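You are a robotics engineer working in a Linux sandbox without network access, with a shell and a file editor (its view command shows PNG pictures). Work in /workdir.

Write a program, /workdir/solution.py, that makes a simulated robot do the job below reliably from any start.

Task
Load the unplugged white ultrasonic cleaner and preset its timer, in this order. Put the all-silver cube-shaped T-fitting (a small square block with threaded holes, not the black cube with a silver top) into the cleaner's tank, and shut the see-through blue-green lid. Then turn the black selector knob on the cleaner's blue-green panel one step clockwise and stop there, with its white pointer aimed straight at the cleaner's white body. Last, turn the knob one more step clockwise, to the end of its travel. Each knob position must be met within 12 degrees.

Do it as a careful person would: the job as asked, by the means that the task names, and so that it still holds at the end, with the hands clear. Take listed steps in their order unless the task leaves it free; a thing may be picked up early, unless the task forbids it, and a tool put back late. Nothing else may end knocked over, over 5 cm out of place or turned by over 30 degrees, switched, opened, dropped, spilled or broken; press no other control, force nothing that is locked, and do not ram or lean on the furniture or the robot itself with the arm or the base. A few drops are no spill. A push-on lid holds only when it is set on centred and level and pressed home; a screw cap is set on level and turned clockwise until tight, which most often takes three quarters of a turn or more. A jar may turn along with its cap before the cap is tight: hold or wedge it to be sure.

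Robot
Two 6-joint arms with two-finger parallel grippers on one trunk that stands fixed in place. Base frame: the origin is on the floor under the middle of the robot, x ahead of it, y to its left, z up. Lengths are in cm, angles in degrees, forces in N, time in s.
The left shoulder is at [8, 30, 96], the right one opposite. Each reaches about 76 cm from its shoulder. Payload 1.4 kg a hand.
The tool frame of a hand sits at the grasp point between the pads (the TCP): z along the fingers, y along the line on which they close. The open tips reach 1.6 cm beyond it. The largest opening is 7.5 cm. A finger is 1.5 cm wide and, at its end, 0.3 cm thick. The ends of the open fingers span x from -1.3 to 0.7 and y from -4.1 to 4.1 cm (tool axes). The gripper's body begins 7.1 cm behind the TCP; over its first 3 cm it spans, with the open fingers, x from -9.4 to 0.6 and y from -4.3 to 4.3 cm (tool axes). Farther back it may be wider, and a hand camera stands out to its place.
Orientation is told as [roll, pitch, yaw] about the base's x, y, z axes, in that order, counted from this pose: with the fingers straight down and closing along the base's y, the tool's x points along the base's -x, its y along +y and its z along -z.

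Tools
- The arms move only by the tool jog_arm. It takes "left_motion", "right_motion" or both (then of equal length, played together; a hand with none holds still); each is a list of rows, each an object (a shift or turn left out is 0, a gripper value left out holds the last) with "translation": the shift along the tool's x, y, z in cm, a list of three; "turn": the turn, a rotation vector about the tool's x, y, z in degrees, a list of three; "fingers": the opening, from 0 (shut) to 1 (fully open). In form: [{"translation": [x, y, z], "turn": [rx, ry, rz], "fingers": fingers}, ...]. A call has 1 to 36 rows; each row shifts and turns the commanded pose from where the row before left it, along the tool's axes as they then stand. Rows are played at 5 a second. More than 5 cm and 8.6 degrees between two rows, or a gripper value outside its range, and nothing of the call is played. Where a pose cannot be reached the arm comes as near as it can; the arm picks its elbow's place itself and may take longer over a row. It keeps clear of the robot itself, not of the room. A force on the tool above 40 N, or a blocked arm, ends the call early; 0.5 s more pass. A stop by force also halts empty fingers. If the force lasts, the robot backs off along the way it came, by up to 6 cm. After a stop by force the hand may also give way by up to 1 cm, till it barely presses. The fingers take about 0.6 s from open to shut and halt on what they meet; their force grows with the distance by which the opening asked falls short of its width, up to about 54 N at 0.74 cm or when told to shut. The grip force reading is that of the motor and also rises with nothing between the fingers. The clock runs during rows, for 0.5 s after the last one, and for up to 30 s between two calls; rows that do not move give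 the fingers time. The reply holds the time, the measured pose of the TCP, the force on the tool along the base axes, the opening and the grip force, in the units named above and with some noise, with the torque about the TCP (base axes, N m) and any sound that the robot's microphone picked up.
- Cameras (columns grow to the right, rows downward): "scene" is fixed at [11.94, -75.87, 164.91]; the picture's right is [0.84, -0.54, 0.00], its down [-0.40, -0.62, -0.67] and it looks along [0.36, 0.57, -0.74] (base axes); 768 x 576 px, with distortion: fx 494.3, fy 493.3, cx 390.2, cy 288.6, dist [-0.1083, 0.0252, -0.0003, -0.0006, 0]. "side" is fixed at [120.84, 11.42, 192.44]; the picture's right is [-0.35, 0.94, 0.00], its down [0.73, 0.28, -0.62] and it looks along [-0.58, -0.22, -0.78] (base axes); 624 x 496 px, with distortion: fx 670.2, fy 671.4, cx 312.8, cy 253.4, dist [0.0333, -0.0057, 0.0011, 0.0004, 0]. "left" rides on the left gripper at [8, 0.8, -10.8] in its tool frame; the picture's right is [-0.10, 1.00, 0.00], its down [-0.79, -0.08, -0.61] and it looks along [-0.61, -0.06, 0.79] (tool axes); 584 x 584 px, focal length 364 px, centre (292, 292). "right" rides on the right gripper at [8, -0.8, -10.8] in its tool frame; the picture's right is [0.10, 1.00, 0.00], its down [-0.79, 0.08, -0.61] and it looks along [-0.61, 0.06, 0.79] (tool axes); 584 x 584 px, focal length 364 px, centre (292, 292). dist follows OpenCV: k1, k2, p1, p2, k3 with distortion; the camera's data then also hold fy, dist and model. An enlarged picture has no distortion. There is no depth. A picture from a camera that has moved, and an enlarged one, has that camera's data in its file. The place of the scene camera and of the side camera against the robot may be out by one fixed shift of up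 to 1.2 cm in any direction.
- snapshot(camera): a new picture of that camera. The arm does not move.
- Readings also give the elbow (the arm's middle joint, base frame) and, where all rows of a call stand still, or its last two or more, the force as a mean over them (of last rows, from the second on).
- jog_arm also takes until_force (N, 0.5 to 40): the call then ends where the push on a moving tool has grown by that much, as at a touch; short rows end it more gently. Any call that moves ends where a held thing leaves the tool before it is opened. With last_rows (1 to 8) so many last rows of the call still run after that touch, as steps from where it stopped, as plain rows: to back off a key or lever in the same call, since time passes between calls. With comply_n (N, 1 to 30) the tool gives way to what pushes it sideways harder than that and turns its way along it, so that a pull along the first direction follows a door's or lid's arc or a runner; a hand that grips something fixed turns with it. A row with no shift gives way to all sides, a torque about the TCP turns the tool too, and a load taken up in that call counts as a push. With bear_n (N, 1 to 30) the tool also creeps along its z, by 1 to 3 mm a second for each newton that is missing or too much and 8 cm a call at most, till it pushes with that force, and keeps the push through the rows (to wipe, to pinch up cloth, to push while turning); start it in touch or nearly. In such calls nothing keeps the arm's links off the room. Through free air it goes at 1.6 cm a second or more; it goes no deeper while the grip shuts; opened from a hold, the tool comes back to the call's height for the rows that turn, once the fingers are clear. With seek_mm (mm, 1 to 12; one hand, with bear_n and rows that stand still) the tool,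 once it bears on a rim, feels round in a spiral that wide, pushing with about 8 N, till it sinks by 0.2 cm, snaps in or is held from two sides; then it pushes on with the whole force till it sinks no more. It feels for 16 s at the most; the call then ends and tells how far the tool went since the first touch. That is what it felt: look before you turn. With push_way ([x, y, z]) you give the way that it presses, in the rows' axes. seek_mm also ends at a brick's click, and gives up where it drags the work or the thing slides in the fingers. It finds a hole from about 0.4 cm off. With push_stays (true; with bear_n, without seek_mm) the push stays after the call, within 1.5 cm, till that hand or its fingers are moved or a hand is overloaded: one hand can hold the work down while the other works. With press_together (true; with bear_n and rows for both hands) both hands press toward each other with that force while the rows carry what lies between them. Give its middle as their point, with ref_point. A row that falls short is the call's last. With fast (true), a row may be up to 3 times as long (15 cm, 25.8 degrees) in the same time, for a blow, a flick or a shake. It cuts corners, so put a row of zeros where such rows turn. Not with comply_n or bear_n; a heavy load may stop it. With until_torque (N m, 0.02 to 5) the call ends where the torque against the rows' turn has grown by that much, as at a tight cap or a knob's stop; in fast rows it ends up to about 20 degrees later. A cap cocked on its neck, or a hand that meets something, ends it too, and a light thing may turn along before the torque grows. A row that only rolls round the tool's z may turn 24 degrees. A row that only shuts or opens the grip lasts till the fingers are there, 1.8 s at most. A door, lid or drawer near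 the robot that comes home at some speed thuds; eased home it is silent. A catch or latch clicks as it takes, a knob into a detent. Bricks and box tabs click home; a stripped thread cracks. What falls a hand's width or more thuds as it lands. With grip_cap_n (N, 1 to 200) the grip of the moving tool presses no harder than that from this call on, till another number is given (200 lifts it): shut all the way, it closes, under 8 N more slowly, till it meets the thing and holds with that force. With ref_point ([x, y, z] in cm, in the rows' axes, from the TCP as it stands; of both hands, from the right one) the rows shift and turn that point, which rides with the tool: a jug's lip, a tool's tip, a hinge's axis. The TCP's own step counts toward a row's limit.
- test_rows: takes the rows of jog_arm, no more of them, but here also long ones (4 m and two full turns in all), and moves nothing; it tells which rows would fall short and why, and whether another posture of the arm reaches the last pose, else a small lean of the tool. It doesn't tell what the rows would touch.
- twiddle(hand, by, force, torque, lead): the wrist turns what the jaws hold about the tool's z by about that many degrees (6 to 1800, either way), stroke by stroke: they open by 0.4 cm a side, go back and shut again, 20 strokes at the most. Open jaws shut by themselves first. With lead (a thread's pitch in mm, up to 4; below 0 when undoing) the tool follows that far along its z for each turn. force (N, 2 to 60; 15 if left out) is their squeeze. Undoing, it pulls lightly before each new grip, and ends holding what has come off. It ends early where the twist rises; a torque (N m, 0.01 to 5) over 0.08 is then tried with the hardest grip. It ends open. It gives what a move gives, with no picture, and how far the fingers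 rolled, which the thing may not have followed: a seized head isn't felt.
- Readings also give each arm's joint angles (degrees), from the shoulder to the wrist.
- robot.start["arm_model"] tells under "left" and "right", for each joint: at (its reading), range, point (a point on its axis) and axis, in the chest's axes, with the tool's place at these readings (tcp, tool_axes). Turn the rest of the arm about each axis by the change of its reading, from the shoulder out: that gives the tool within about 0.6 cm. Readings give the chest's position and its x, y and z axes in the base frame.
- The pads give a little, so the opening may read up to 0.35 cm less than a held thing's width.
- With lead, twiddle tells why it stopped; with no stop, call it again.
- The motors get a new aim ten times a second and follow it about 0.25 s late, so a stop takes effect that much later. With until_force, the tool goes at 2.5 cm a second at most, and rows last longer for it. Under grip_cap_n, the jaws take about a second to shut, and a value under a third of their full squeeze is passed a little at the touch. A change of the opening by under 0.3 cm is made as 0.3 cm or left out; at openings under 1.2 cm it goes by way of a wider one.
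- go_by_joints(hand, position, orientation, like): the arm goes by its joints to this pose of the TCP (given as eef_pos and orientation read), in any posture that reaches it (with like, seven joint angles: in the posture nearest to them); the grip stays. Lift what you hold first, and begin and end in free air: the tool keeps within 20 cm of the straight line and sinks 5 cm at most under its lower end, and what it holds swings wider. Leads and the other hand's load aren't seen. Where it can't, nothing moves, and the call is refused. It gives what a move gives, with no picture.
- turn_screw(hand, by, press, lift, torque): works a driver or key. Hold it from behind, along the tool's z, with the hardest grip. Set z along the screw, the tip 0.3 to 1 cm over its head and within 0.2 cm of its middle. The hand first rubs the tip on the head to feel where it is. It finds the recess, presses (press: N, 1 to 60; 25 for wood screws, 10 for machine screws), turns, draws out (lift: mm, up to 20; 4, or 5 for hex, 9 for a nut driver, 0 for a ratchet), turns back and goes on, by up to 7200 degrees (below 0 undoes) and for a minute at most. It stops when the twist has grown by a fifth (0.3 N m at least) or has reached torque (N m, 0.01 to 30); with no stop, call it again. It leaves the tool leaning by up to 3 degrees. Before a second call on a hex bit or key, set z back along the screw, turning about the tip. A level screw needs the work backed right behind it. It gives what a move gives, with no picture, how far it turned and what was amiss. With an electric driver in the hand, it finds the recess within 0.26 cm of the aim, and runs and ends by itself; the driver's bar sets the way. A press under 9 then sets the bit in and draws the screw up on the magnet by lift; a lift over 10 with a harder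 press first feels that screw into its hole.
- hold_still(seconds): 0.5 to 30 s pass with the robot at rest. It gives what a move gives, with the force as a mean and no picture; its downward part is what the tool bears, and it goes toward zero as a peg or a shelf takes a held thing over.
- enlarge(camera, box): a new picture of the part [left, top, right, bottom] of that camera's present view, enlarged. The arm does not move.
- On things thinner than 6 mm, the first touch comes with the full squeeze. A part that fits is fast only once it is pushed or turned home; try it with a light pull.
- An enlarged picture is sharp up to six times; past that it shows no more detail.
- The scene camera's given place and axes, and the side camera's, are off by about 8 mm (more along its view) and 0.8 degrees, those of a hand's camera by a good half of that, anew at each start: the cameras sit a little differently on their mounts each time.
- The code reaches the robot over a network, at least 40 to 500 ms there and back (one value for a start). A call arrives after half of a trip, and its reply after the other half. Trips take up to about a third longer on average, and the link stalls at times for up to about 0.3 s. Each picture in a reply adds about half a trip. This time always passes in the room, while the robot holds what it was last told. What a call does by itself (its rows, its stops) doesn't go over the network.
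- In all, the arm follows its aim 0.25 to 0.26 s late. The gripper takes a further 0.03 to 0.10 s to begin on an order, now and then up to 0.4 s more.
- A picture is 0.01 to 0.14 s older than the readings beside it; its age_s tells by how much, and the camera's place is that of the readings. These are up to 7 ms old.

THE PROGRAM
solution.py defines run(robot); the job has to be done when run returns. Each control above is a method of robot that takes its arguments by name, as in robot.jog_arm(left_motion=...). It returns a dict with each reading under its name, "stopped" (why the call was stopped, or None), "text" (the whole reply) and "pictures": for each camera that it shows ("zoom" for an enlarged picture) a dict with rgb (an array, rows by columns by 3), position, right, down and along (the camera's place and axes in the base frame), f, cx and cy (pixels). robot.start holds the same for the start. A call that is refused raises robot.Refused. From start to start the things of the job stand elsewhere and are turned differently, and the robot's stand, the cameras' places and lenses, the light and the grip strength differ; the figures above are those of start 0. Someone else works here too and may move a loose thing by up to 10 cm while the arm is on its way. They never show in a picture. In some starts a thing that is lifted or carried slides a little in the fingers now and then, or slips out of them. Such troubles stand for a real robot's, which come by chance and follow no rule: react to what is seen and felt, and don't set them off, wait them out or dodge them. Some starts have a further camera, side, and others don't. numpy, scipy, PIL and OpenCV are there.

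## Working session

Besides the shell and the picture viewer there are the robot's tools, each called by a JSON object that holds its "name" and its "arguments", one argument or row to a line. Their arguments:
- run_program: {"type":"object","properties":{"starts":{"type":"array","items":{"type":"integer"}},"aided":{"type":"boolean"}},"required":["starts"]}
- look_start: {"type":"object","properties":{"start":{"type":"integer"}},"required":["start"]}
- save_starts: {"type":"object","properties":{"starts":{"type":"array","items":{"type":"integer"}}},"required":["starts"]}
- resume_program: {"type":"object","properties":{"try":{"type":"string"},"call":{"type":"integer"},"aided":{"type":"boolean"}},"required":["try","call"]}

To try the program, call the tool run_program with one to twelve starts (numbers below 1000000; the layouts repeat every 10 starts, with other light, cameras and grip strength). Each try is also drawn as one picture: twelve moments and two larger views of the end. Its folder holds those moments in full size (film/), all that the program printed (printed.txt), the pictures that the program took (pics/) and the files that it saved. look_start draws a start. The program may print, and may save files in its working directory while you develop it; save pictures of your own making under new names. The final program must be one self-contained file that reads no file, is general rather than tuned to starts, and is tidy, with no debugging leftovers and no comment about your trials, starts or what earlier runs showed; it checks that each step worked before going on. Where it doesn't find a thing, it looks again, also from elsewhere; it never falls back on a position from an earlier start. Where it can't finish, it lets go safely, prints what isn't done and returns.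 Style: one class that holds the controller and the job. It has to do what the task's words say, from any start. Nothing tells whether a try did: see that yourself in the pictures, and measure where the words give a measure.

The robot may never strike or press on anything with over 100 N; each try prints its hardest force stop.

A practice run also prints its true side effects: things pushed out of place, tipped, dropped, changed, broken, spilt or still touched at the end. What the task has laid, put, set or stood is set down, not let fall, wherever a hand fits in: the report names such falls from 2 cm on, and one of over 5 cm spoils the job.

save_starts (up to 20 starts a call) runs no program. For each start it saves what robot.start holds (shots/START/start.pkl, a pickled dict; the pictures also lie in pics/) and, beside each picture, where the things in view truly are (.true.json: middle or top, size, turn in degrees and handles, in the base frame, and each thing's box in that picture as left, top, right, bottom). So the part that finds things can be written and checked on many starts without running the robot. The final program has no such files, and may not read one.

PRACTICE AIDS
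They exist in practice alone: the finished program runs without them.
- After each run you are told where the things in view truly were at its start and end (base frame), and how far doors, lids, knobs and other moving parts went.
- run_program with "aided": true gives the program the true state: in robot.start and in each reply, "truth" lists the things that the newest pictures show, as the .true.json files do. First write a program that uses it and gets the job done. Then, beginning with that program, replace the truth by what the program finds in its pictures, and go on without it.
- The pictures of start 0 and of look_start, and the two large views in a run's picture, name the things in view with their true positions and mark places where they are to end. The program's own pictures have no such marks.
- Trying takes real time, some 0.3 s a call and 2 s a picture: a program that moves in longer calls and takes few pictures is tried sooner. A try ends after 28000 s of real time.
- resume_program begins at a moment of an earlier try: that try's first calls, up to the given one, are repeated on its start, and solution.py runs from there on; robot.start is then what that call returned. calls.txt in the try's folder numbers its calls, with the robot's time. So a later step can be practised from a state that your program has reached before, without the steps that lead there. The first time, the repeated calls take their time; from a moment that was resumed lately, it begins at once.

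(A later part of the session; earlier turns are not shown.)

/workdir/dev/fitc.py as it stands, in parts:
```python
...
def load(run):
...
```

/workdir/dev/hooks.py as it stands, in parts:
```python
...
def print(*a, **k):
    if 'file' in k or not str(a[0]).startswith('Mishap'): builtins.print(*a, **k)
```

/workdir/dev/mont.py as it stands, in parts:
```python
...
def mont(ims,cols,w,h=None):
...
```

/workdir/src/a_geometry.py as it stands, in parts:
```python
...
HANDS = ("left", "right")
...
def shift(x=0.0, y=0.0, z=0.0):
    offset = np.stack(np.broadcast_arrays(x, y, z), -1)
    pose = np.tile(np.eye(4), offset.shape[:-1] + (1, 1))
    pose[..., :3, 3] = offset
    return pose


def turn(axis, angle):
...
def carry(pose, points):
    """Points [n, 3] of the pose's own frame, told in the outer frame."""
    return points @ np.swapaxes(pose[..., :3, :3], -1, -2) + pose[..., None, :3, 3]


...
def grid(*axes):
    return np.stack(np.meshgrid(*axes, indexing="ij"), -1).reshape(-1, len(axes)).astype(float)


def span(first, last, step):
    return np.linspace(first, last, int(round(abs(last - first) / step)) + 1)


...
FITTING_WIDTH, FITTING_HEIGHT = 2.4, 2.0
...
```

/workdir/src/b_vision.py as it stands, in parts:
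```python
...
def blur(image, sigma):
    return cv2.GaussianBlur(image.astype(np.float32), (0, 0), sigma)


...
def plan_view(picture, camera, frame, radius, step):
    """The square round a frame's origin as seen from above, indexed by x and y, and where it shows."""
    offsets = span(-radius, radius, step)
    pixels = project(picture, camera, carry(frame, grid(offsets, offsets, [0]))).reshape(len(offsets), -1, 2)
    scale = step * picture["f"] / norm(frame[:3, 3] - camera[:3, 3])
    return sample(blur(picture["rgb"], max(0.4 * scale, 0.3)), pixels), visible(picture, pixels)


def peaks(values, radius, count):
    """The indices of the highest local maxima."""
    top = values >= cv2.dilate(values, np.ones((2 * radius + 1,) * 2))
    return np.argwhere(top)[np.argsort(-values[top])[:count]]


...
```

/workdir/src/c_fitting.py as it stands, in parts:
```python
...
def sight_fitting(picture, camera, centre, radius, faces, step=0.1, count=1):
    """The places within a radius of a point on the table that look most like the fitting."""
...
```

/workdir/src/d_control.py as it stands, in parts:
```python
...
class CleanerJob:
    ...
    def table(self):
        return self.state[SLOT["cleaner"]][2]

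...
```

```bash
cd /workdir && cat src/e_plans.py src/g_steps.py
```

```text
    # ------------------------------------------------------------ planning

    def plan_pick(self, hand, crowding):
        """Poses that lead down to the fitting, given how crowded it is along its own y and x."""
        turns, angles = attitudes(span(0, 270, 90), span(-10, 60, 5), span(-15, 15, 2.5))
        poses = self.fitting @ shift(z=np.array([5.0, 0.0])) @ pinches(turns, FITTING_WIDTH)[:, None]
        cost = abs(angles[:, 1:] - BEST_LEAN) @ [0.01, 0.04] + np.where(angles[:, 0] % 180, *crowding[::-1])
        score, room, index = self.choose(hand, poses, cost, PICK_GAP, self.lid, 1.0)
        self.note("plan_pick", hand, score, room, angles[index], crowding)  # DEV
        return Plan(score, hand, poses[index])

    def plan_tank(self, hand, lean):
        """Poses that lead down to the tank's floor, for a fitting that is level at that pitch and roll."""
        turns, angles = attitudes(span(-180, 170, 10), span(-10, 45, 5), span(-30, 30, 7.5))
        tilt = norm(angles[:, 1:] - lean, axis=1)
        turns, tilt = turns[tilt < 25], tilt[tilt < 25]
        x, y = grid(span(-4, 4, 2), span(-1.5, 1.5, 1.5)).T
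        floor = shift(x, y, TANK_FLOOR)[:, None] @ shift(z=0.01 * tilt) @ pinches(turns, FITTING_WIDTH)
        poses = self.cleaner() @ shift(z=np.array([8.5, 6.0, 3.0, 0.1])) @ floor.reshape(-1, 1, 4, 4)
        cost = np.add.outer(0.01 * np.hypot(x, y), 0.001 * tilt**2).ravel()
        score, room, index = self.choose(hand, poses, cost, RELEASE_GAP, self.lid, 1.2)
        self.note("plan_tank", hand, score, room, angles[norm(angles[:, 1:] - lean, axis=1) < 25][index % len(tilt)], x[index // len(tilt)], y[index // len(tilt)])  # DEV
        return Plan(score, hand, poses[index])

    def plan_lid(self, hand):
        """Poses that keep a corner of the lid between the open fingers all the way down."""
        angles = np.linspace(self.lid, 3, 9)
        options = grid([-1, 1], [0, 180], span(-30, 90, 15), span(-50, 20, 10), span(10, 40, 10), span(-30, 30, 15))
        corner, flip, slant, first_tilt, last_tilt, lean = options.T[..., None]
        share = angles / LID_OPEN
        turns = (turn("x", -share * first_tilt) @ turn("y", share * lean) @ turn("z", corner * slant)
                 @ turn("x", -90 - (1 - share) * last_tilt) @ turn("z", flip))
        across = abs(turns[..., :3, 1]) * LID_GAP / 2
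        dive = turns[..., 2, 2] / np.sqrt(1 - turns[..., 2, 2]**2)
        tips = shift(corner * (LID_HALF_WIDTH - LID_BITE - across[..., 0]), LID_BITE - LID_LENGTH + across[..., 1],
                     np.where(angles > 60, dive * LID_BITE / 2, across[..., 2] - 0.2 + dive * LID_BITE))
        poses = lid_frame(angles) @ tips @ turns @ shift(z=-FINGER_TIP)
        lowest = carry(poses, finger_points(LID_GAP)[-36:])[..., 2].min(-1)
        poses = shift(z=(BODY_TOP + 0.25 - lowest).clip(0)) @ poses
        out = -4.0 * poses[:, -1:, :2, 2] / norm(poses[:, -1:, :2, 2], axis=-1, keepdims=True)
        poses = np.concatenate([poses[:, :1] @ shift(z=np.array([-6.0, -3.0])), poses,
                                shift(out[..., 0], out[..., 1]) @ poses[:, -1:]], 1)
        cost = abs(options[:, 2:] - [45, 0, 20, 0]) @ [0.002, 0.01, 0.01, 0.01]
        poses, lids = self.cleaner() @ poses, np.concatenate([angles[[0, 0]], angles[:-1], [6, 0]])
        score, room, index = self.choose(hand, poses, cost, LID_GAP, lids, 0.6, allowance=1.0 * (lids <= 60))
        self.note("plan_lid", hand, score, room, options[index])  # DEV
        return Plan(score, hand, poses[index])

    def plan_knob(self, hand, stroke):
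        """Poses that come down on the knob, turn it clockwise by the stroke and leave it."""
        turns, angles = attitudes(span(-180, 175, 5), span(-40, 65, 5), span(-20, 20, 5))
        swings = shift(z=np.array([4, 0, 0, 0, 0, 0, 4])) @ turn("z", stroke * span(0.75, -0.75, 0.25).clip(-0.5, 0.5))
        poses = self.cleaner() @ shift(*KNOB, PANEL_TOP) @ swings @ pinches(turns, 2 * KNOB_RADIUS)[:, None]
        score, room, index = self.choose(hand, poses, abs(angles[:, 1:]) @ [0.002, 0.03], KNOB_GAP, self.lid, 0.9)
        self.note("plan_knob", hand, stroke, score, room, angles[index])  # DEV
        return Plan(score, hand, poses[index])

    # ------------------------------------------------------------ the fitting

    def begin(self, plan, gap=None):
        """Bring a hand to the first pose of a plan, which is also where it goes back to after a mishap."""
        if gap:
            self.set_gap(plan.hand, gap)
        self.travel(plan.hand, self.solve(plan.hand, plan.poses[0]))
        self.refuge = plan.hand, plan.poses[0]

    def withdraw(self):
        (hand, pose), self.refuge = self.refuge, None
        self.slide(hand, pose)

    def grips(self, hand):
        return 1.5 < self.gap(hand) < 3.1 and self.reading[f"{hand}_grasp_force"] > 3

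    def pick_fitting(self, hands):
        """Find the fitting and lift it with the hand that suits best."""
        hand, crowding = self.find_fitting(hands)
        plan = best_of([self.plan_pick(hand, crowding)], "the fitting")
        self.begin(plan, PICK_GAP)
        grasp = shift(*self.recheck_fitting(hand)) @ plan.poses[-1]
        self.settle(hand, grasp)
        self.set_gap(hand, 0, grip_cap_n=200)
        if not self.grips(hand):
            raise RuntimeError("the fingers missed the fitting")
        self.holder, self.lean = hand, lean_of(grasp)
        self.withdraw()

    def set_down(self, poses):
        """Lower the fitting along the poses, let go of it and go back up."""
        hand = self.holder
        self.settle(hand, poses[-1], 0.35)
        if not self.grips(hand):
            raise RuntimeError("the fitting left the fingers")
        self.set_gap(hand, max(RELEASE_GAP, self.gap(hand) + 0.7))
        tool = self.tool(hand)
        self.holder, self.fitting = None, shift(*(tool @ shift(*PAD))[:2, 3], self.table()) @ turn("z", bearing(tool[:, 1]))
        self.withdraw()

    def load_tank(self):
        reach = {hand: self.plan_tank(hand, BEST_LEAN).score for hand in HANDS}
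        able = [hand for hand in HANDS if reach[hand] >= min(0.4, max(reach.values()) - 0.15)]
        if self.holder is None:
            self.pick_fitting(able)
        if self.holder not in able:
            plan = self.plan_table(self.holder, OTHER[self.holder])
            self.begin(plan)
            self.set_down(plan.poses)
            self.pick_fitting(able)
        plan = best_of([self.plan_tank(self.holder, self.lean)], "the tank")
        self.begin(plan)
        self.set_down(self.corrected(plan))
        self.check_tank(plan.hand)

    def corrected(self, plan):
        """A plan's poses after a last look at the cleaner."""
        before = self.cleaner()
        self.check_cleaner(plan.hand)
        return self.cleaner() @ inv(before) @ plan.poses

    # ------------------------------------------------------------ the lid

    def look_at_lid(self, hand):
        """The lid's angle."""
        self.aim_camera(hand, self.on_cleaner(), 30)
        for name in [hand, *self.fixed_cameras]:
            picture = self.photo(name, self.on_cleaner(), 20)
            if self.measure_cleaner(picture):
                angle, strength = read_lid(picture, inv(self.cleaner()) @ self.camera(picture))
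                self.keep("lid", picture, angle=angle, strength=strength)  # DEV
                if strength > 0.2:
                    return angle if angle > 4 else 0
        raise RuntimeError("the lid is not seen")

    def shut_lid(self):
        hand = best_of(map(self.plan_lid, HANDS), "the lid").hand
        self.take_up(hand)
        plan = best_of([self.plan_lid(hand)], "the lid")
        self.begin(plan, LID_GAP)
        _, near, *arc, home, out = self.corrected(plan)
        self.settle(hand, near, 0.4)
        self.slide(hand, arc[0])
        self.follow(hand, self.solve(hand, np.array(arc[1:])), 5)
        self.refuge = hand, shift(z=4) @ out
        self.slide(hand, home, 2)
        self.slide(hand, out, 2)
        self.withdraw()
        self.lid = self.look_at_lid(hand)
        if self.lid:
            raise RuntimeError("the lid is still open")

    # ------------------------------------------------------------ the knob

    def look_at_knob(self, hand):
        """The pointer's angle, seen with the hand off the knob."""
        for twist in (0, -60, 60):
            self.aim_camera(hand, self.on_cleaner(*KNOB, KNOB_TOP), 22, twist, steep=True)
            self.check_cleaner(hand)
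            for name in [hand, *self.fixed_cameras]:
                picture = self.photo(name, self.on_cleaner(*KNOB, KNOB_TOP), 3.5)
                angle = read_pointer(picture, inv(self.cleaner()) @ self.camera(picture))
                self.keep("knob", picture, angle=np.nan if angle is None else angle)  # DEV
                if angle is not None and abs(angle) < 70:
                    return angle
        raise RuntimeError("the knob's pointer is not seen")

    def turn_knob(self, wanted):
        """Turn the knob clockwise by that angle, or by as much of it as there is room for."""
        for strokes in (1, 2, 3):
            plans = [self.plan_knob(hand, wanted / strokes) for hand in sorted(HANDS, key=self.is_parked)]
            if max(plan.score for plan in plans) > 0.4:
                break
        hand = best_of(plans, "the knob").hand
        self.take_up(hand)
        plan = best_of([self.plan_knob(hand, wanted / strokes)], "the knob")
        self.begin(plan, KNOB_GAP)
        _, grasp, *swing, above = self.corrected(plan)
        self.settle(hand, grasp)
        self.set_gap(hand, 0, grip_cap_n=15)
        if not self.grips(hand):
            raise RuntimeError("the fingers missed the knob")
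        self.follow(hand, self.solve(hand, np.array(swing)), 4)
        self.refuge = hand, above
        self.set_gap(hand, KNOB_GAP)
        self.withdraw()

    def set_knob(self, goal):
        for _ in range(7):
            angle = self.look_at_knob(min(HANDS, key=self.is_parked))
            if abs(goal - angle) < 5:
                return
            self.turn_knob(goal - angle)
        raise RuntimeError("the knob does not come to its step")

    # ------------------------------------------------------------ the whole job

    def prepare(self):
        """Calibrate the hands' cameras, clear the view and find the cleaner."""
        for hand in HANDS:
            if hand not in self.mount:
                fits = [self.calibrate_mount(hand)]
                self.follow(hand, np.array([self.joints(hand) - [0, 25, 0, 0, 0, 0], PARKED[hand]]))
                fits.append(self.calibrate_mount(hand))
                self.mount[hand] = max(fits, key=lambda fit: fit[0])[1]
        self.find_cleaner()

    def recover(self):
        """After a mishap: free the hand, go back to free air and see where the cleaner stands."""
        if self.holder and not self.grips(self.holder):
            self.fitting = shift(*self.tool(self.holder)[:2, 3], self.table())
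            self.holder = None
        for hand in HANDS:
            if hand != self.holder and self.gap(hand) < RELEASE_GAP:
                self.set_gap(hand, KNOB_GAP)
        if self.refuge:
            self.withdraw()
        if not any(self.measure_cleaner(self.photo(name, self.on_cleaner(), 17)) for name in self.fixed_cameras):
            self.find_cleaner()

    def attempt(self, step):
        """Do a step, beginning it anew after each mishap; tells whether it got done."""
        for mishaps in range(7):
            try:
                if mishaps:
                    self.recover()
                step()
                return True
            except (RuntimeError, self.robot.Refused) as mishap:
                self.note("MISHAP", mishap)  # DEV
                print(f"Mishap: {mishap}.")
        return False

    def run(self):
        steps = {"finding the cleaner": self.prepare,
                 "putting the fitting into the tank": self.load_tank,
                 "shutting the lid": self.shut_lid,
                 "turning the knob one step": lambda: self.set_knob(KNOB_STEPS[0]),
                 "turning the knob to its end": lambda: self.set_knob(KNOB_STEPS[1])}
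        for done, step in enumerate(steps.values()):
            if not self.attempt(step):
                print("Not done:", ", ".join(list(steps)[done:]))
                break
        else:
            print("The fitting is in the tank, the lid is shut and the timer is set.")
        for hand in HANDS:
            self.park(hand)


def run(robot):
    CleanerJob(robot).run()
```

```bash
cd /workdir && cat dev/b.sh dev/hooks.py dev/exp4.py dev/exp5.py dev/stub.py dev/l.sh dev/kv.py dev/t_tee.py
```

```text
#!/bin/sh
cd /workdir; cat src/[a-g]_*.py $1 dev/hooks.py > solution.py; python3 -c "compile(open('solution.py').read(),'s','exec')"
import pickle, time, traceback
np.set_printoptions(suppress=True, precision=2, linewidth=200)
class Spy:
    def __init__(s, robot):
        s.r = robot; s.start = robot.start; s.Refused = robot.Refused; s.n = 0; s.f = open('log.txt', 'w'); s.T = {}; s.see(robot.start)
    def see(s, o):
        for t in o.get('truth') or []:
            if t['name'].startswith(('tee', 'cleaner', 'ultra')):
                k = [t.get(a) for a in ('centre', 'yaw', 'tilt', 'now')]
                if k != [s.T.get(t['name'], {}).get(a) for a in ('centre', 'yaw', 'tilt', 'now')]: print('   TRUTH', t['name'], k, file=s.f)
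                s.T[t['name']] = t
    def __getattr__(s, name):
        def call(**k):
            o = getattr(s.r, name)(**k); s.n += 1
            h = 'left' if 'left_motion' in k else 'right'
            ex = {a: (len(b) if 'motion' in a else b) for a, b in k.items()}
            print(f'#{s.n}', name, ex, *([o['t'], o[h + '_eef_pos'], 'F', o[h + '_wrist_force'], 'M', o[h + '_moment'], 'gap', o[h + '_finger_gap'], o[h + '_grasp_force'], o['stopped'],
                  [l for l in o['text'].split('\n') if not l.startswith(('left_', 'right_', 'chest', 't:')) and 'joints allow' not in l]] if 't' in o else []), file=s.f, flush=True)
            s.see(o); return o
        return call
KEPT = []
def _note(self, *a): print('  ', *[str(np.round(x, 2) if isinstance(x, float) else x).replace('\n', '') for x in a], file=self.robot.f, flush=True)
def _keep(self, kind, picture, **k):
    KEPT.append(dict(kind=kind, n=self.robot.n, picture=picture, pose=self.camera(picture), state=self.state.copy(), truth=dict(self.robot.T), **k))
    self.note('keep', len(KEPT) - 1, kind, picture['camera'], {a: np.round(b, 2).tolist() for a, b in k.items() if np.size(b) < 7})
CleanerJob.note = _note; CleanerJob.keep = _keep
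_run = run
def run(robot):
    spy = Spy(robot)
    try: _run(spy)
    except Exception: traceback.print_exc(file=spy.f); print(traceback.format_exc()[-200:])
    finally: spy.f.flush(); pickle.dump(KEPT, open('kept.pkl', 'wb'))

import builtins
def print(*a, **k):
    if 'file' in k or not str(a[0]).startswith('Mishap'): builtins.print(*a, **k)

def _T(s): return np.array(s.robot.T['tee fitting']['centre'])
def find_fitting(s,hands):
    if s.fitting is None or 1:
        for c in s.fixed_cameras: s.keep('whole',s.photo(c)); s.keep('tee',s.photo(c,_T(s),10))
    s.fitting=shift(*_T(s)[:2],s.table())@turn('z',s.robot.T['tee fitting']['yaw'])
    h=max(HANDS,key=lambda h:s.plan_pick(h,np.zeros(2)).score+(h in hands)*.3)
    s.take_up(h); s.set_gap(h,7.5)
    s.aim_camera(h,_T(s),22,0,steep=True); s.keep('whole',s.photo(h)); s.keep('tee',s.photo(h,_T(s),7))
    s.fitting=shift(*_T(s)[:2],s.table())@turn('z',s.robot.T['tee fitting']['yaw'])
    return h,np.array([0,3.*(h=='right')])
def recheck_fitting(s,h):
    s.keep('near',s.photo(h,s.fitting[:3,3]+[0,0,1],4))
    if norm(_T(s)[:2]-s.fitting[:2,3])>.7: raise RuntimeError('moved')
    return 0,0
def plan_table(s,h,o):
    R,A=attitudes([-45],[s.lean[0]],[s.lean[1]]); return Plan(0,h,shift(48,-12,s.table()+np.array([5,.1]))@pinches(R,2.4)[0])
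def check_tank(s,h):
    t=s.fitting[:3,3]+[0,0,6]; s.aim_camera(h,t,24,0,steep=True)
    for c in [h,*s.fixed_cameras]: s.keep('tank',s.photo(c,t,9))
for f in (find_fitting,recheck_fitting,plan_table,check_tank): setattr(CleanerJob,f.__name__,f)

def run(robot):
    j=CleanerJob(robot); j.prepare(); rng=np.random.default_rng(0)
    for h in HANDS:
        Q=rng.uniform([-70,-20,34,-20,-50,-100],[70,65,130,85,50,100],(200000,6)); T=tool_pose(h,Q); Cm=T@j.mount[h]
        v=(inv(Cm)@[*j.on_cleaner(),1])[:,:3]; d=norm(v,axis=1)
        Q=Q[(v@[0,-.3,.95]/d>.988)&(d<48)&(d>24)&(T[:,2,3]>92)]; Q=Q[j.clearance(h,Q,7.5,105)>5]
        ch=[0]
        for _ in range(11): ch.append(norm((Q[:,None]-Q[ch])*[1,1,1,1,1,.5],axis=2).min(1).argmax())
        for q in Q[ch]:
            j.travel(h,q); p=j.photo(h); cam,cov,sh=fit_cleaner(p,inv(j.cleaner())@j.camera(p),housing_parts()+lid_parts(105),6)
            cam,cov,sh=fit_cleaner(p,cam,housing_parts()+lid_parts(105),.4); j.keep('cleaner',p,camera=cam,lid=105,share=sh,cov=cov,lag=j.aim[h]-j.read_joints(h))
        j.park(h)
import glob,pickle,time,sys
exec(''.join(open(f).read() for f in sorted(glob.glob('/workdir/src/[a-g]_*.py'))))
np.set_printoptions(suppress=True,precision=2,linewidth=200)
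LAY=[((64.2,-38),(57.7,-6.8),-41),((60.7,-34.5),(55.6,5.5),18),((60.7,-34.5),(48.1,-4.5),-57),((64.2,-31),(59.4,8),-180),((64.2,-31),(48,4.5),-136),((60.7,-34.5),(45.3,-3.6),-133),((64.2,-31),(59.5,13.8),-34),((60.7,-34.5),(53.2,-1.1),-111),((67.8,-27.4),(59.4,10.9),-49),((60.7,-34.5),(50.6,1.9),-118)]
CleanerJob.note=lambda s,*a:print('  ',*[np.round(x,2) if isinstance(x,float) else x for x in a])
CleanerJob.keep=lambda s,*a,**k:None
class R0: start=pickle.load(open('/workdir/shots/0/start.pkl','rb'))
def job(c,y):
    j=CleanerJob(R0); C=shift(*c,76)@turn('z',y)@shift(y=2.2); j.state[SLOT['cleaner']]=*C[:3,3],y; return j
#!/bin/sh
grep -v "TRUTH ultrasonic cleaner [cp]" /workdir/runs/$1/log.txt | sed -e "s/jog_arm {'\(.\)[a-z]*_motion': /\1/" -e 's/  */ /g' -e 's/None//g' -e 's/ M \[[^]]*\]//' -e 's/ q \[.*//' -e 's/ \[\]$//' | cut -c1-${2:-150} | grep -v -e travel -e enlarge -e snapshot -e ' lag '
import pickle,cv2,sys
sys.path.insert(0,'/workdir/dev'); from mont import mont
kinds=sys.argv[1].split(','); cols,w=int(sys.argv[2]),int(sys.argv[3]); ims=[]
for r in sys.argv[4:]:
    for i,k in enumerate(pickle.load(open(f'{r}/kept.pkl','rb'))):
        if k['kind'] in kinds or str(i) in kinds or k['kind']+':'+k['picture']['camera'] in kinds:
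            im=k['picture']['rgb'][...,::-1].copy(); cv2.putText(im,f"{r.split('start')[-1]}:{i}",(5,34),0,1.3,(0,255,0),3); ims.append(im)
cv2.imwrite('/workdir/dev/m0.png',mont(ims,cols,w,w))
exec(open('dev/stub.py').read())
def rep(p,pose,t,c,rad,step,tol):
    S=sight_fitting(p,pose,np.array(c,float),rad,UPRIGHT,step,30); d=np.array([norm(s.pose[:2,3]-t['centre'][:2]) for s in S]); i=np.flatnonzero(d<tol)
    if not len(i): return 'MISS'
    i=i[0]; o=S[1 if i==0 else 0]
    return f"{i}:{S[i].score:.2f}/{o.score:.2f}({(bearing(S[i].pose[:,0])-t['yaw']+45)%90-45:.0f})"
for c in ('scene','side'):
    o=[]
    for n in range(20):
        p=pickle.load(open(f'shots/{n}/start.pkl','rb'))['pictures'][c]; t0=time.time()
        o.append(rep(p,stated_pose(p),dict(centre=LAY[n%10][0],yaw=-127),[50,0,76],65,.2,2.6))
    print(c,*o,time.time()-t0)
for r in sorted(glob.glob('runs/010_*'))+['runs/008_start2']:
    K=pickle.load(open(r+'/kept.pkl','rb')); o=[]
    for kind,cam in (('whole','scene'),('whole','side'),('tee','scene'),('tee','side'),('whole','right'),('tee','right'),('near','right')):
        k=[k for k in K if k['kind']==kind and k['picture']['camera']==cam][0]; t=k['truth']['tee fitting']
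        o.append(rep(k['picture'],k['pose'],t,*(([50,0,76],65,.2) if kind=='whole' else ([*t['centre'][:2],76],12,.1)),2.6))
    print(r[-2:],*o)
```

View /workdir/start0/pics/000_scene.png

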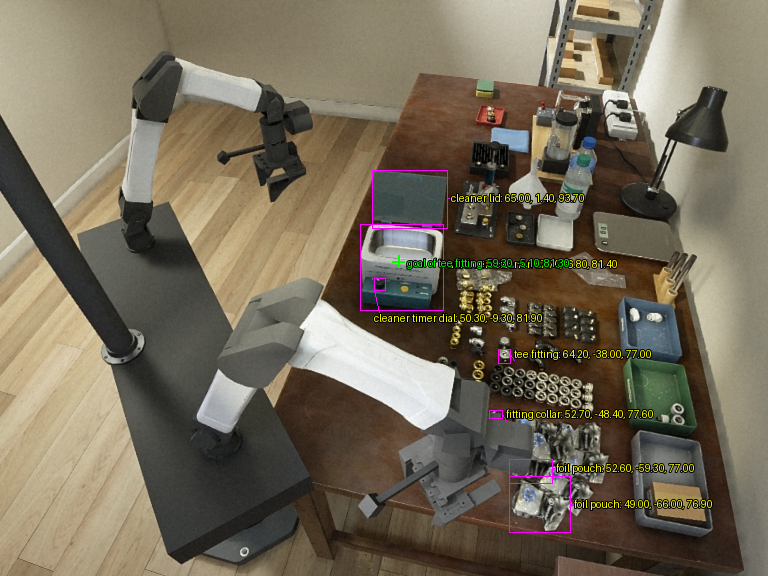

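```bash
cd /workdir && python3 dev/kv.py tee:right,near,tank:right,tank:left 6 300 runs/010_start10 runs/010_start11 runs/010_start16 runs/010_start17 runs/010_start18
```

```text
(no output)
```

View /workdir/dev/m0.png

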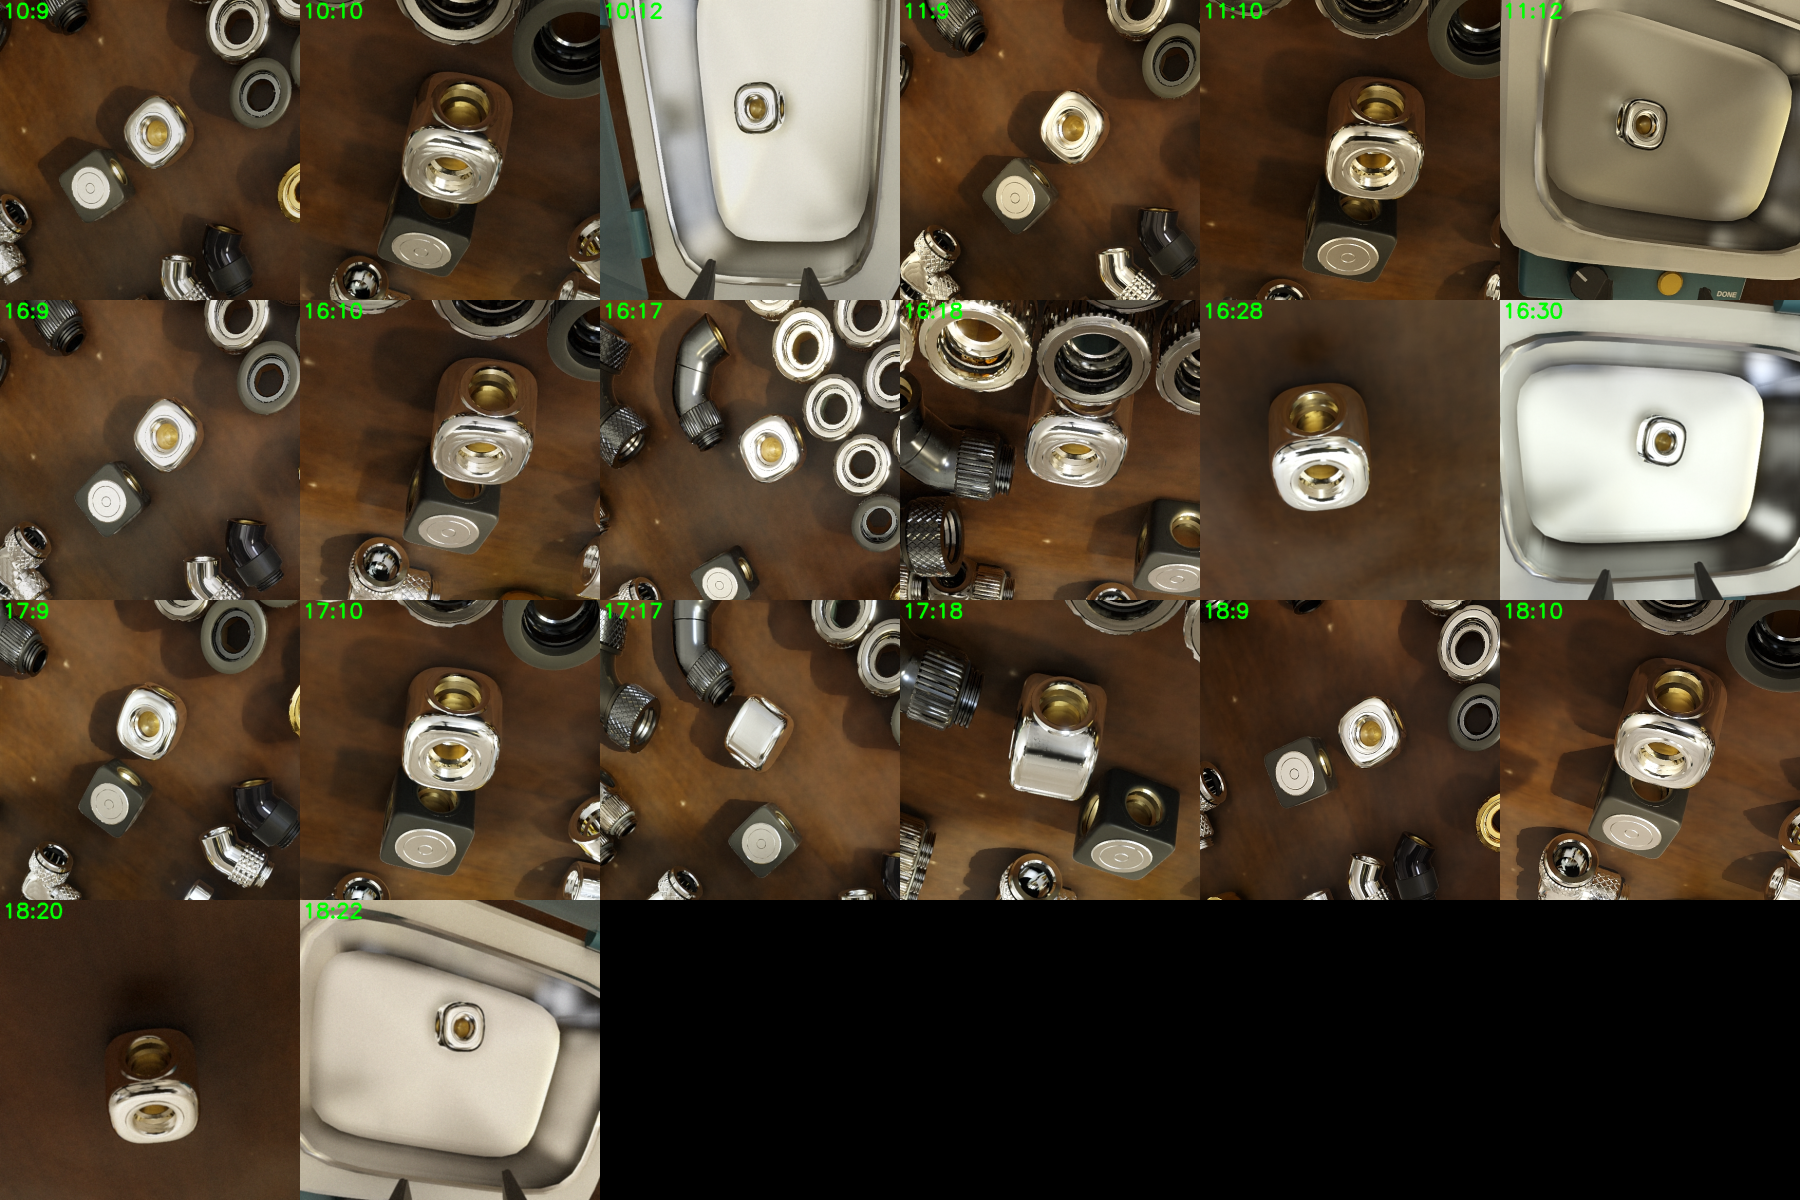

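```bash
cd /workdir && cat > dev/t_tum.py <<'E'
exec(open('dev/stub.py').read())
for r in ['010_start17','010_start14','010_start16','010_start10']:
    K=pickle.load(open(f'runs/{r}/kept.pkl','rb'))
    for i,k in enumerate(K):
        if k['kind'] not in('tee','near','whole'): continue
        if r!='010_start17' and (k['picture']['camera'] not in HANDS or k['kind']=='near' or i>20): continue
        t=k['truth']['tee fitting']
        S=sight_fitting(k['picture'],k['pose'],np.array([*t['centre'][:2],76.]),12,TUMBLED,.1,6)
        print(r[-2:],i,k['kind'],k['picture']['camera'],t.get('tilt'),*[f"{s.score:.2f}f{TUMBLED.index(s.face)}@{norm(s.pose[:2,3]-t['centre'][:2]):.1f}" for s in S])
E
python3 dev/t_tum.py; python3 -c "
import pickle
K=pickle.load(open('/workdir/runs/010_start17/kept.pkl','rb'))
print(K[17]['truth']['tee fitting']); print(K[17]['picture']['rgb'].shape, K[16]['picture']['rgb'].shape,K[13]['picture']['rgb'].shape)"
```

```text
17 1 whole scene 0 0.92f3@3.9 0.91f0@0.6 0.87f1@0.6 0.86f1@8.5 0.85f1@4.2 0.85f3@8.2
17 2 tee scene 0 0.90f0@0.6 0.88f1@0.6 0.87f3@3.9 0.85f3@8.2 0.84f1@8.5 0.83f2@0.4
17 3 whole side 0 0.96f0@2.5 0.94f1@2.5 0.90f2@2.8 0.90f3@6.0 0.89f3@11.5 0.86f3@2.8
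17 4 tee side 0 0.96f0@2.5 0.92f1@2.5 0.89f2@2.8 0.85f3@6.0 0.85f3@11.5 0.83f3@2.8
17 8 whole right 0 0.90f0@0.6 0.86f2@0.8 0.84f3@7.6 0.84f1@0.6 0.83f3@2.8 0.83f1@7.8
17 9 tee right 0 0.91f0@0.6 0.88f2@0.8 0.86f1@0.6 0.83f3@2.8 0.81f3@0.8 0.79f1@2.8
17 10 near right 0 0.89f0@0.8 0.86f1@0.8 0.85f3@2.4 0.84f2@1.3 0.80f3@1.3 0.80f1@2.8
17 12 whole scene 90 0.87f1@10.4 0.86f3@10.2 0.82f2@10.2 0.81f0@10.4 0.73f3@9.4 0.71f3@3.8
17 13 tee scene 90 0.85f1@10.4 0.85f3@10.3 0.81f2@10.2 0.80f0@10.4 0.70f3@9.3 0.67f3@3.8
17 14 whole side 90 0.93f3@6.9 0.93f3@2.7 0.92f1@2.5 0.87f1@6.6 0.87f2@2.7 0.85f2@6.9
17 15 tee side 90 0.95f3@2.7 0.91f1@2.5 0.89f3@6.9 0.88f2@2.7 0.83f0@2.5 0.82f1@6.6
17 16 whole right 90 0.92f3@0.6 0.90f3@3.7 0.88f1@0.4 0.87f2@0.6 0.85f1@3.8 0.84f3@10.0
17 17 tee right 90 0.94f3@0.6 0.90f3@3.7 0.88f2@0.6 0.88f1@0.6 0.86f1@3.8 0.81f2@3.7
17 18 near right 90 0.87f3@3.2 0.83f2@1.3 0.83f1@3.6 0.83f3@1.2 0.81f1@0.7 0.80f0@0.7
14 8 whole right 0 0.92f0@1.8 0.89f2@1.7 0.89f3@4.8 0.84f1@1.8 0.84f3@8.3 0.82f1@5.0
14 9 tee right 0 0.92f0@1.8 0.89f2@1.7 0.87f3@4.8 0.86f1@1.8 0.82f3@1.7 0.80f1@5.0
14 16 whole right 0 0.91f0@1.8 0.90f3@6.2 0.88f2@1.7 0.83f1@1.8 0.83f1@6.4 0.82f3@11.2
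14 17 tee right 0 0.92f0@1.8 0.90f2@1.7 0.88f3@6.2 0.86f1@1.9 0.83f3@1.7 0.81f1@6.4
16 8 whole right 0 0.93f0@0.8 0.91f2@0.9 0.87f1@0.8 0.86f3@3.0 0.83f3@0.9 0.83f3@8.4
16 9 tee right 0 0.93f0@0.9 0.92f2@0.9 0.89f1@0.8 0.86f3@0.9 0.86f3@3.0 0.79f1@3.1
16 16 whole right 0 0.88f0@1.1 0.88f3@6.2 0.87f2@1.2 0.82f3@12.1 0.82f1@1.1 0.81f1@6.3
16 17 tee right 0 0.87f2@1.2 0.87f0@1.1 0.83f1@1.1 0.81f3@1.2 0.59f3@5.3 0.58f3@5.8
10 8 whole right 0 0.90f2@0.5 0.88f0@0.4 0.85f3@2.9 0.81f3@0.5 0.81f1@0.4 0.81f3@8.0
10 9 tee right 0 0.92f2@0.5 0.89f0@0.4 0.85f3@0.5 0.85f3@2.9 0.84f1@0.4 0.79f1@3.1
{'name': 'tee fitting', 'centre': [63.4, -36.1, 77.2], 'size': [2.4, 2.4, 2.0], 'yaw': -123.0, 'tilt': 90, 'foot_top_z': [76.0, 78.4]}
(584, 584, 3) (584, 584, 3) (576, 768, 3)
```

```bash
cd /workdir && cat > src/c_fitting.py <<'E'

# ---------------------------------------------------------------- seeing the fitting
# Its sides mirror the table, but the face on top shows as a bright rounded rectangle, while the
# tops of the other fittings are round. A face is told by its half sizes, the radius of its hole
# and its height over the table.

UPRIGHT = [((1.1, 1.1), 0.58, FITTING_HEIGHT)]
TUMBLED = UPRIGHT + [((1.1, 1.1), 0, FITTING_HEIGHT), ((1.05, 0.9), 0.58, FITTING_WIDTH), ((1.05, 0.9), 0, FITTING_WIDTH)]
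ROUND_TOPS = [(0.88, 0), (0.9, 0.5), (1.15, 0.7)]
PATTERN_RADIUS = 1.8
Sighting = namedtuple("Sighting", "score pose face")


def face_pattern(half, hole, step, heading=0.0, power=2.0):
    offsets = span(-PATTERN_RADIUS, PATTERN_RADIUS, step)
    points = carry(turn("z", -heading), grid(offsets, offsets, [0]))[:, :2].reshape(len(offsets), -1, 2)
    face = (0.5 + (1 - norm(points / half, power, axis=-1)) / 0.2).clip(0, 1)
    return (face - 0.55 * ((hole - norm(points, axis=-1)) / 0.15).clip(0, 1)).astype(np.float32)


def sight_fitting(picture, camera, centre, radius, faces, step=0.1, count=1):
    """The places within a radius of a point on the table that look most like the fitting."""
    found, rim = [], round(PATTERN_RADIUS / step)
    for face in faces:
        half, hole, height = face
        view, seen = plan_view(picture, camera, shift(*centre) @ shift(z=height - 0.1), radius + PATTERN_RADIUS, step)
        silver = view.min(-1)
        headings = np.arange(0, 90 if half[0] == half[1] else 180, 50 * step)
        square, circular = (
            np.array([cv2.matchTemplate(silver, pattern, cv2.TM_CCOEFF_NORMED) for pattern in patterns])
            for patterns in ([face_pattern(half, hole, step, heading, 4.0) for heading in headings],
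                             [face_pattern(*top, step) for top in ROUND_TOPS]))
        scores = square.max(0) - 3 * (cv2.dilate(circular.max(0), np.ones((3, 3))) - square.max(0)).clip(0)
        contrast = np.sqrt((blur(silver**2, 1 / step) - blur(silver, 1 / step)**2).clip(0))
        seen = cv2.erode(seen.astype(np.uint8), np.ones((rim, rim)))
        scores *= (seen * (contrast / 15).clip(0, 1))[rim:-rim, rim:-rim]
        for i, j in peaks(scores, rim // 2, count):
            place = centre + [i * step - radius, j * step - radius, 0]
            found.append(Sighting(scores[i, j], shift(*place) @ turn("z", headings[square[:, i, j].argmax()]), face))
    return sorted(found, key=lambda sighting: -sighting.score)[:count]

E
python3 dev/t_tum.py; python3 dev/t_tee.py
```

```text
17 1 whole scene 0 0.91f0@0.6 0.87f3@3.9 0.86f1@8.5 0.85f3@8.2 0.83f1@0.6 0.81f2@8.2
17 2 tee scene 0 0.90f0@0.6 0.88f1@0.6 0.85f3@8.2 0.84f1@8.5 0.80f2@8.2 0.78f0@8.5
17 3 whole side 0 0.96f0@2.5 0.92f1@2.5 0.89f3@11.5 0.83f1@11.2 0.82f2@11.5 0.80f3@6.0
17 4 tee side 0 0.96f0@2.5 0.85f3@11.5 0.85f1@2.5 0.79f2@11.5 0.78f1@11.2 0.74f3@6.2
17 8 whole right 0 0.90f0@0.6 0.84f3@7.6 0.83f1@7.8 0.81f2@7.6 0.78f2@0.8 0.78f0@7.8
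17 9 tee right 0 0.91f0@0.6 0.84f2@0.8 0.73f3@2.5 0.73f1@0.6 0.68f1@2.7 0.67f3@6.4
17 10 near right 0 0.89f0@0.8 0.86f1@0.8 0.75f2@1.3 0.68f3@2.5 0.61f3@1.3 0.55f1@3.1
17 12 whole scene 90 0.87f1@10.4 0.86f3@10.2 0.82f2@10.2 0.81f0@10.4 0.73f3@9.4 0.71f3@3.8
17 13 tee scene 90 0.85f1@10.4 0.85f3@10.3 0.81f2@10.2 0.80f0@10.4 0.70f3@9.3 0.67f3@3.8
17 14 whole side 90 0.93f3@2.7 0.92f1@2.5 0.87f2@2.7 0.84f3@6.9 0.82f0@2.3 0.73f3@11.8
17 15 tee side 90 0.95f3@2.7 0.91f1@2.5 0.88f2@2.7 0.81f0@2.4 0.72f3@7.2 0.70f3@11.8
17 16 whole right 90 0.92f3@0.6 0.88f1@0.4 0.88f3@3.6 0.87f2@0.6 0.84f3@10.0 0.82f0@0.4
17 17 tee right 90 0.94f3@0.6 0.88f2@0.6 0.88f1@0.6 0.88f3@3.6 0.76f1@3.6 0.73f0@0.6
17 18 near right 90 0.84f2@1.3 0.83f3@1.2 0.81f1@0.7 0.80f0@0.7 0.71f3@3.2 0.64f1@3.8
14 8 whole right 0 0.85f0@1.8 0.84f3@8.3 0.78f1@8.4 0.78f2@8.3 0.76f2@1.7 0.70f3@5.0
14 9 tee right 0 0.84f0@1.8 0.77f2@1.7 0.67f3@5.0 0.62f2@4.8 0.61f1@1.8 0.57f0@4.8
14 16 whole right 0 0.87f0@1.8 0.82f3@11.2 0.77f1@11.4 0.73f2@11.2 0.73f3@9.4 0.72f2@1.7
14 17 tee right 0 0.86f0@1.8 0.77f2@1.7 0.67f3@6.1 0.64f1@1.9 0.56f2@2.1 0.56f2@4.5
16 8 whole right 0 0.88f0@0.8 0.84f2@0.9 0.83f3@8.4 0.81f2@8.4 0.78f1@8.6 0.74f0@8.6
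16 9 tee right 0 0.90f2@0.9 0.88f0@0.9 0.72f1@0.8 0.66f3@2.9 0.66f3@0.9 0.54f3@2.3
16 16 whole right 0 0.84f0@1.1 0.82f3@12.1 0.82f2@1.2 0.78f1@12.3 0.77f2@12.1 0.72f0@12.3
16 17 tee right 0 0.87f2@1.2 0.81f0@1.1 0.64f1@1.1 0.62f3@1.2 0.58f3@5.3 0.54f3@5.7
10 8 whole right 0 0.90f2@0.5 0.82f0@0.4 0.81f3@8.0 0.76f1@8.1 0.71f2@8.0 0.70f3@2.8
10 9 tee right 0 0.92f2@0.5 0.83f0@0.4 0.73f3@2.8 0.69f3@0.5 0.63f1@0.4 0.63f1@3.0
scene 0:0.90/0.74(7) 0:0.94/0.70(-3) MISS 0:0.95/0.84(-3) 0:0.96/0.72(7) 0:0.95/0.72(-3) 0:0.95/0.70(7) 0:0.89/0.78(7) 20:0.57/0.78(-3) 0:0.96/0.81(-3) 0:0.93/0.73(-3) 0:0.86/0.73(-3) 0:0.94/0.80(-3) 0:0.93/0.76(-3) 0:0.92/0.71(-3) MISS 0:0.90/0.74(-3) 0:0.89/0.80(-3) 0:0.95/0.81(-3) 0:0.91/0.77(-3) 0.21380305290222168
side 0:0.93/0.71(-3) 0:0.91/0.71(-3) 0:0.86/0.73(-3) 0:0.92/0.76(-3) 0:0.92/0.75(7) 0:0.88/0.76(7) 0:0.94/0.75(7) 0:0.96/0.78(-3) 0:0.90/0.72(-3) 0:0.89/0.80(-3) 0:0.88/0.81(-3) 0:0.93/0.67(-3) 0:0.94/0.78(7) MISS 0:0.89/0.73(-3) 0:0.95/0.76(7) 0:0.95/0.72(7) 0:0.94/0.79(-3) 0:0.93/0.78(-3) 0:0.96/0.76(7) 0.27141451835632324
10 0:0.95/0.72(-3) 0:0.89/0.80(7) 0:0.89/0.56(-3) 0:0.91/0.66(2) 0:0.81/0.57(-3) 0:0.83/0.37(2) 0:0.87/0.18(2)
11 0:0.90/0.74(-3) 0:0.91/0.72(-3) 0:0.88/0.75(2) 0:0.90/0.75(2) 0:0.87/0.69(7) 0:0.89/0.54(2) 0:0.86/0.24(2)
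13 0:0.93/0.80(-3) MISS 0:0.93/0.59(2) MISS 0:0.92/0.75(-3) 0:0.89/0.47(2) 0:0.88/0.31(-3)
14 0:0.92/0.70(-3) 0:0.89/0.72(-3) 0:0.87/0.55(2) 0:0.89/0.60(2) 0:0.86/0.74(7) 0:0.84/0.57(2) 0:0.82/0.52(27)
15 0:0.94/0.68(-3) 0:0.95/0.75(7) 0:0.91/0.57(2) 0:0.88/0.58(7) 0:0.84/0.63(7) 0:0.84/0.45(2) 1:0.18/0.31(-27)
16 0:0.88/0.76(-3) 0:0.95/0.78(7) 0:0.87/0.79(2) 0:0.91/0.61(2) 0:0.88/0.74(7) 0:0.88/0.47(2) 0:0.87/0.23(2)
17 0:0.90/0.81(-3) 0:0.95/0.79(-3) 0:0.90/0.78(2) 0:0.96/0.67(2) 0:0.88/0.76(7) 0:0.91/0.55(-3) 0:0.89/0.19(2)
18 0:0.93/0.87(7) 0:0.92/0.78(-3) 0:0.95/0.66(2) 0:0.93/0.56(2) 0:0.91/0.63(-3) 0:0.88/0.38(2) 0:0.89/0.24(2)
19 0:0.93/0.78(7) 0:0.96/0.76(7) 0:0.91/0.77(2) 0:0.95/0.62(2) 0:0.92/0.72(-3) 0:0.87/0.47(2) 0:0.37/0.19(44)
t2 MISS 0:0.89/0.73(-3) MISS 0:0.81/0.54(2) 0:0.86/0.71(17) 0:0.87/0.53(2) 0:0.85/0.63(2)
```

```bash
cd /workdir && cat > dev/t_avg.py <<'E'
exec(open('dev/stub.py').read())
from scipy.optimize import minimize
sys.path.insert(0,'dev'); from mont import mont
ims=[];V={'tee':[],'near':[]}
for r in sorted(glob.glob('runs/010_*')):
    K=pickle.load(open(r+'/kept.pkl','rb'))
    for kind in V:
        k=[k for k in K if k['kind']==kind and k['picture']['camera']=='right'][0]; t=k['truth']['tee fitting']
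        s=sight_fitting(k['picture'],k['pose'],np.array([*t['centre'][:2],76.]),3,UPRIGHT,.1,1)[0]
        if s.score<.8: continue
        v,_=plan_view(k['picture'],k['pose'],shift(*s.pose[:3,3])@turn('z',t['yaw'])@shift(z=1.9),5,.05)
        if kind=='tee' and len(ims)<6: ims.append(v[...,::-1].astype(np.uint8))
        V[kind].append(v)
for kind in V:
    a=np.mean(V[kind],0); ims.append(a[...,::-1].astype(np.uint8))
    X=[cv2.resize(v.min(-1)[63:138,63:138],(37,37),interpolation=cv2.INTER_AREA) for v in V[kind]]
    def pat(p):
        o=span(-1.8,1.8,.1); P=grid(o,o).reshape(37,37,2)
        return ((0.5+(1-norm(P/p[0],p[1],axis=-1))/p[4]).clip(0,1)-p[3]*((p[2]-norm(P,axis=-1))/p[5]).clip(0,1)).astype(np.float32)
    f=lambda p:-np.mean([cv2.matchTemplate(x,pat(p),cv2.TM_CCOEFF_NORMED)[0,0] for x in X])
    p0=[1.1,4,.58,.55,.2,.15]; m=minimize(f,p0,method='Nelder-Mead'); print(kind,f(p0),m.fun,m.x)
cv2.imwrite('dev/m0.png',mont(ims,4,400,400))
E
python3 dev/t_avg.py
```

```text
tee -0.9145275 -0.9565895795822144 [1.03 3.04 0.73 0.76 0.3  0.37]
near -0.8719425 -0.8962560892105103 [1.15 2.54 0.47 0.8  0.19 0.36]
```

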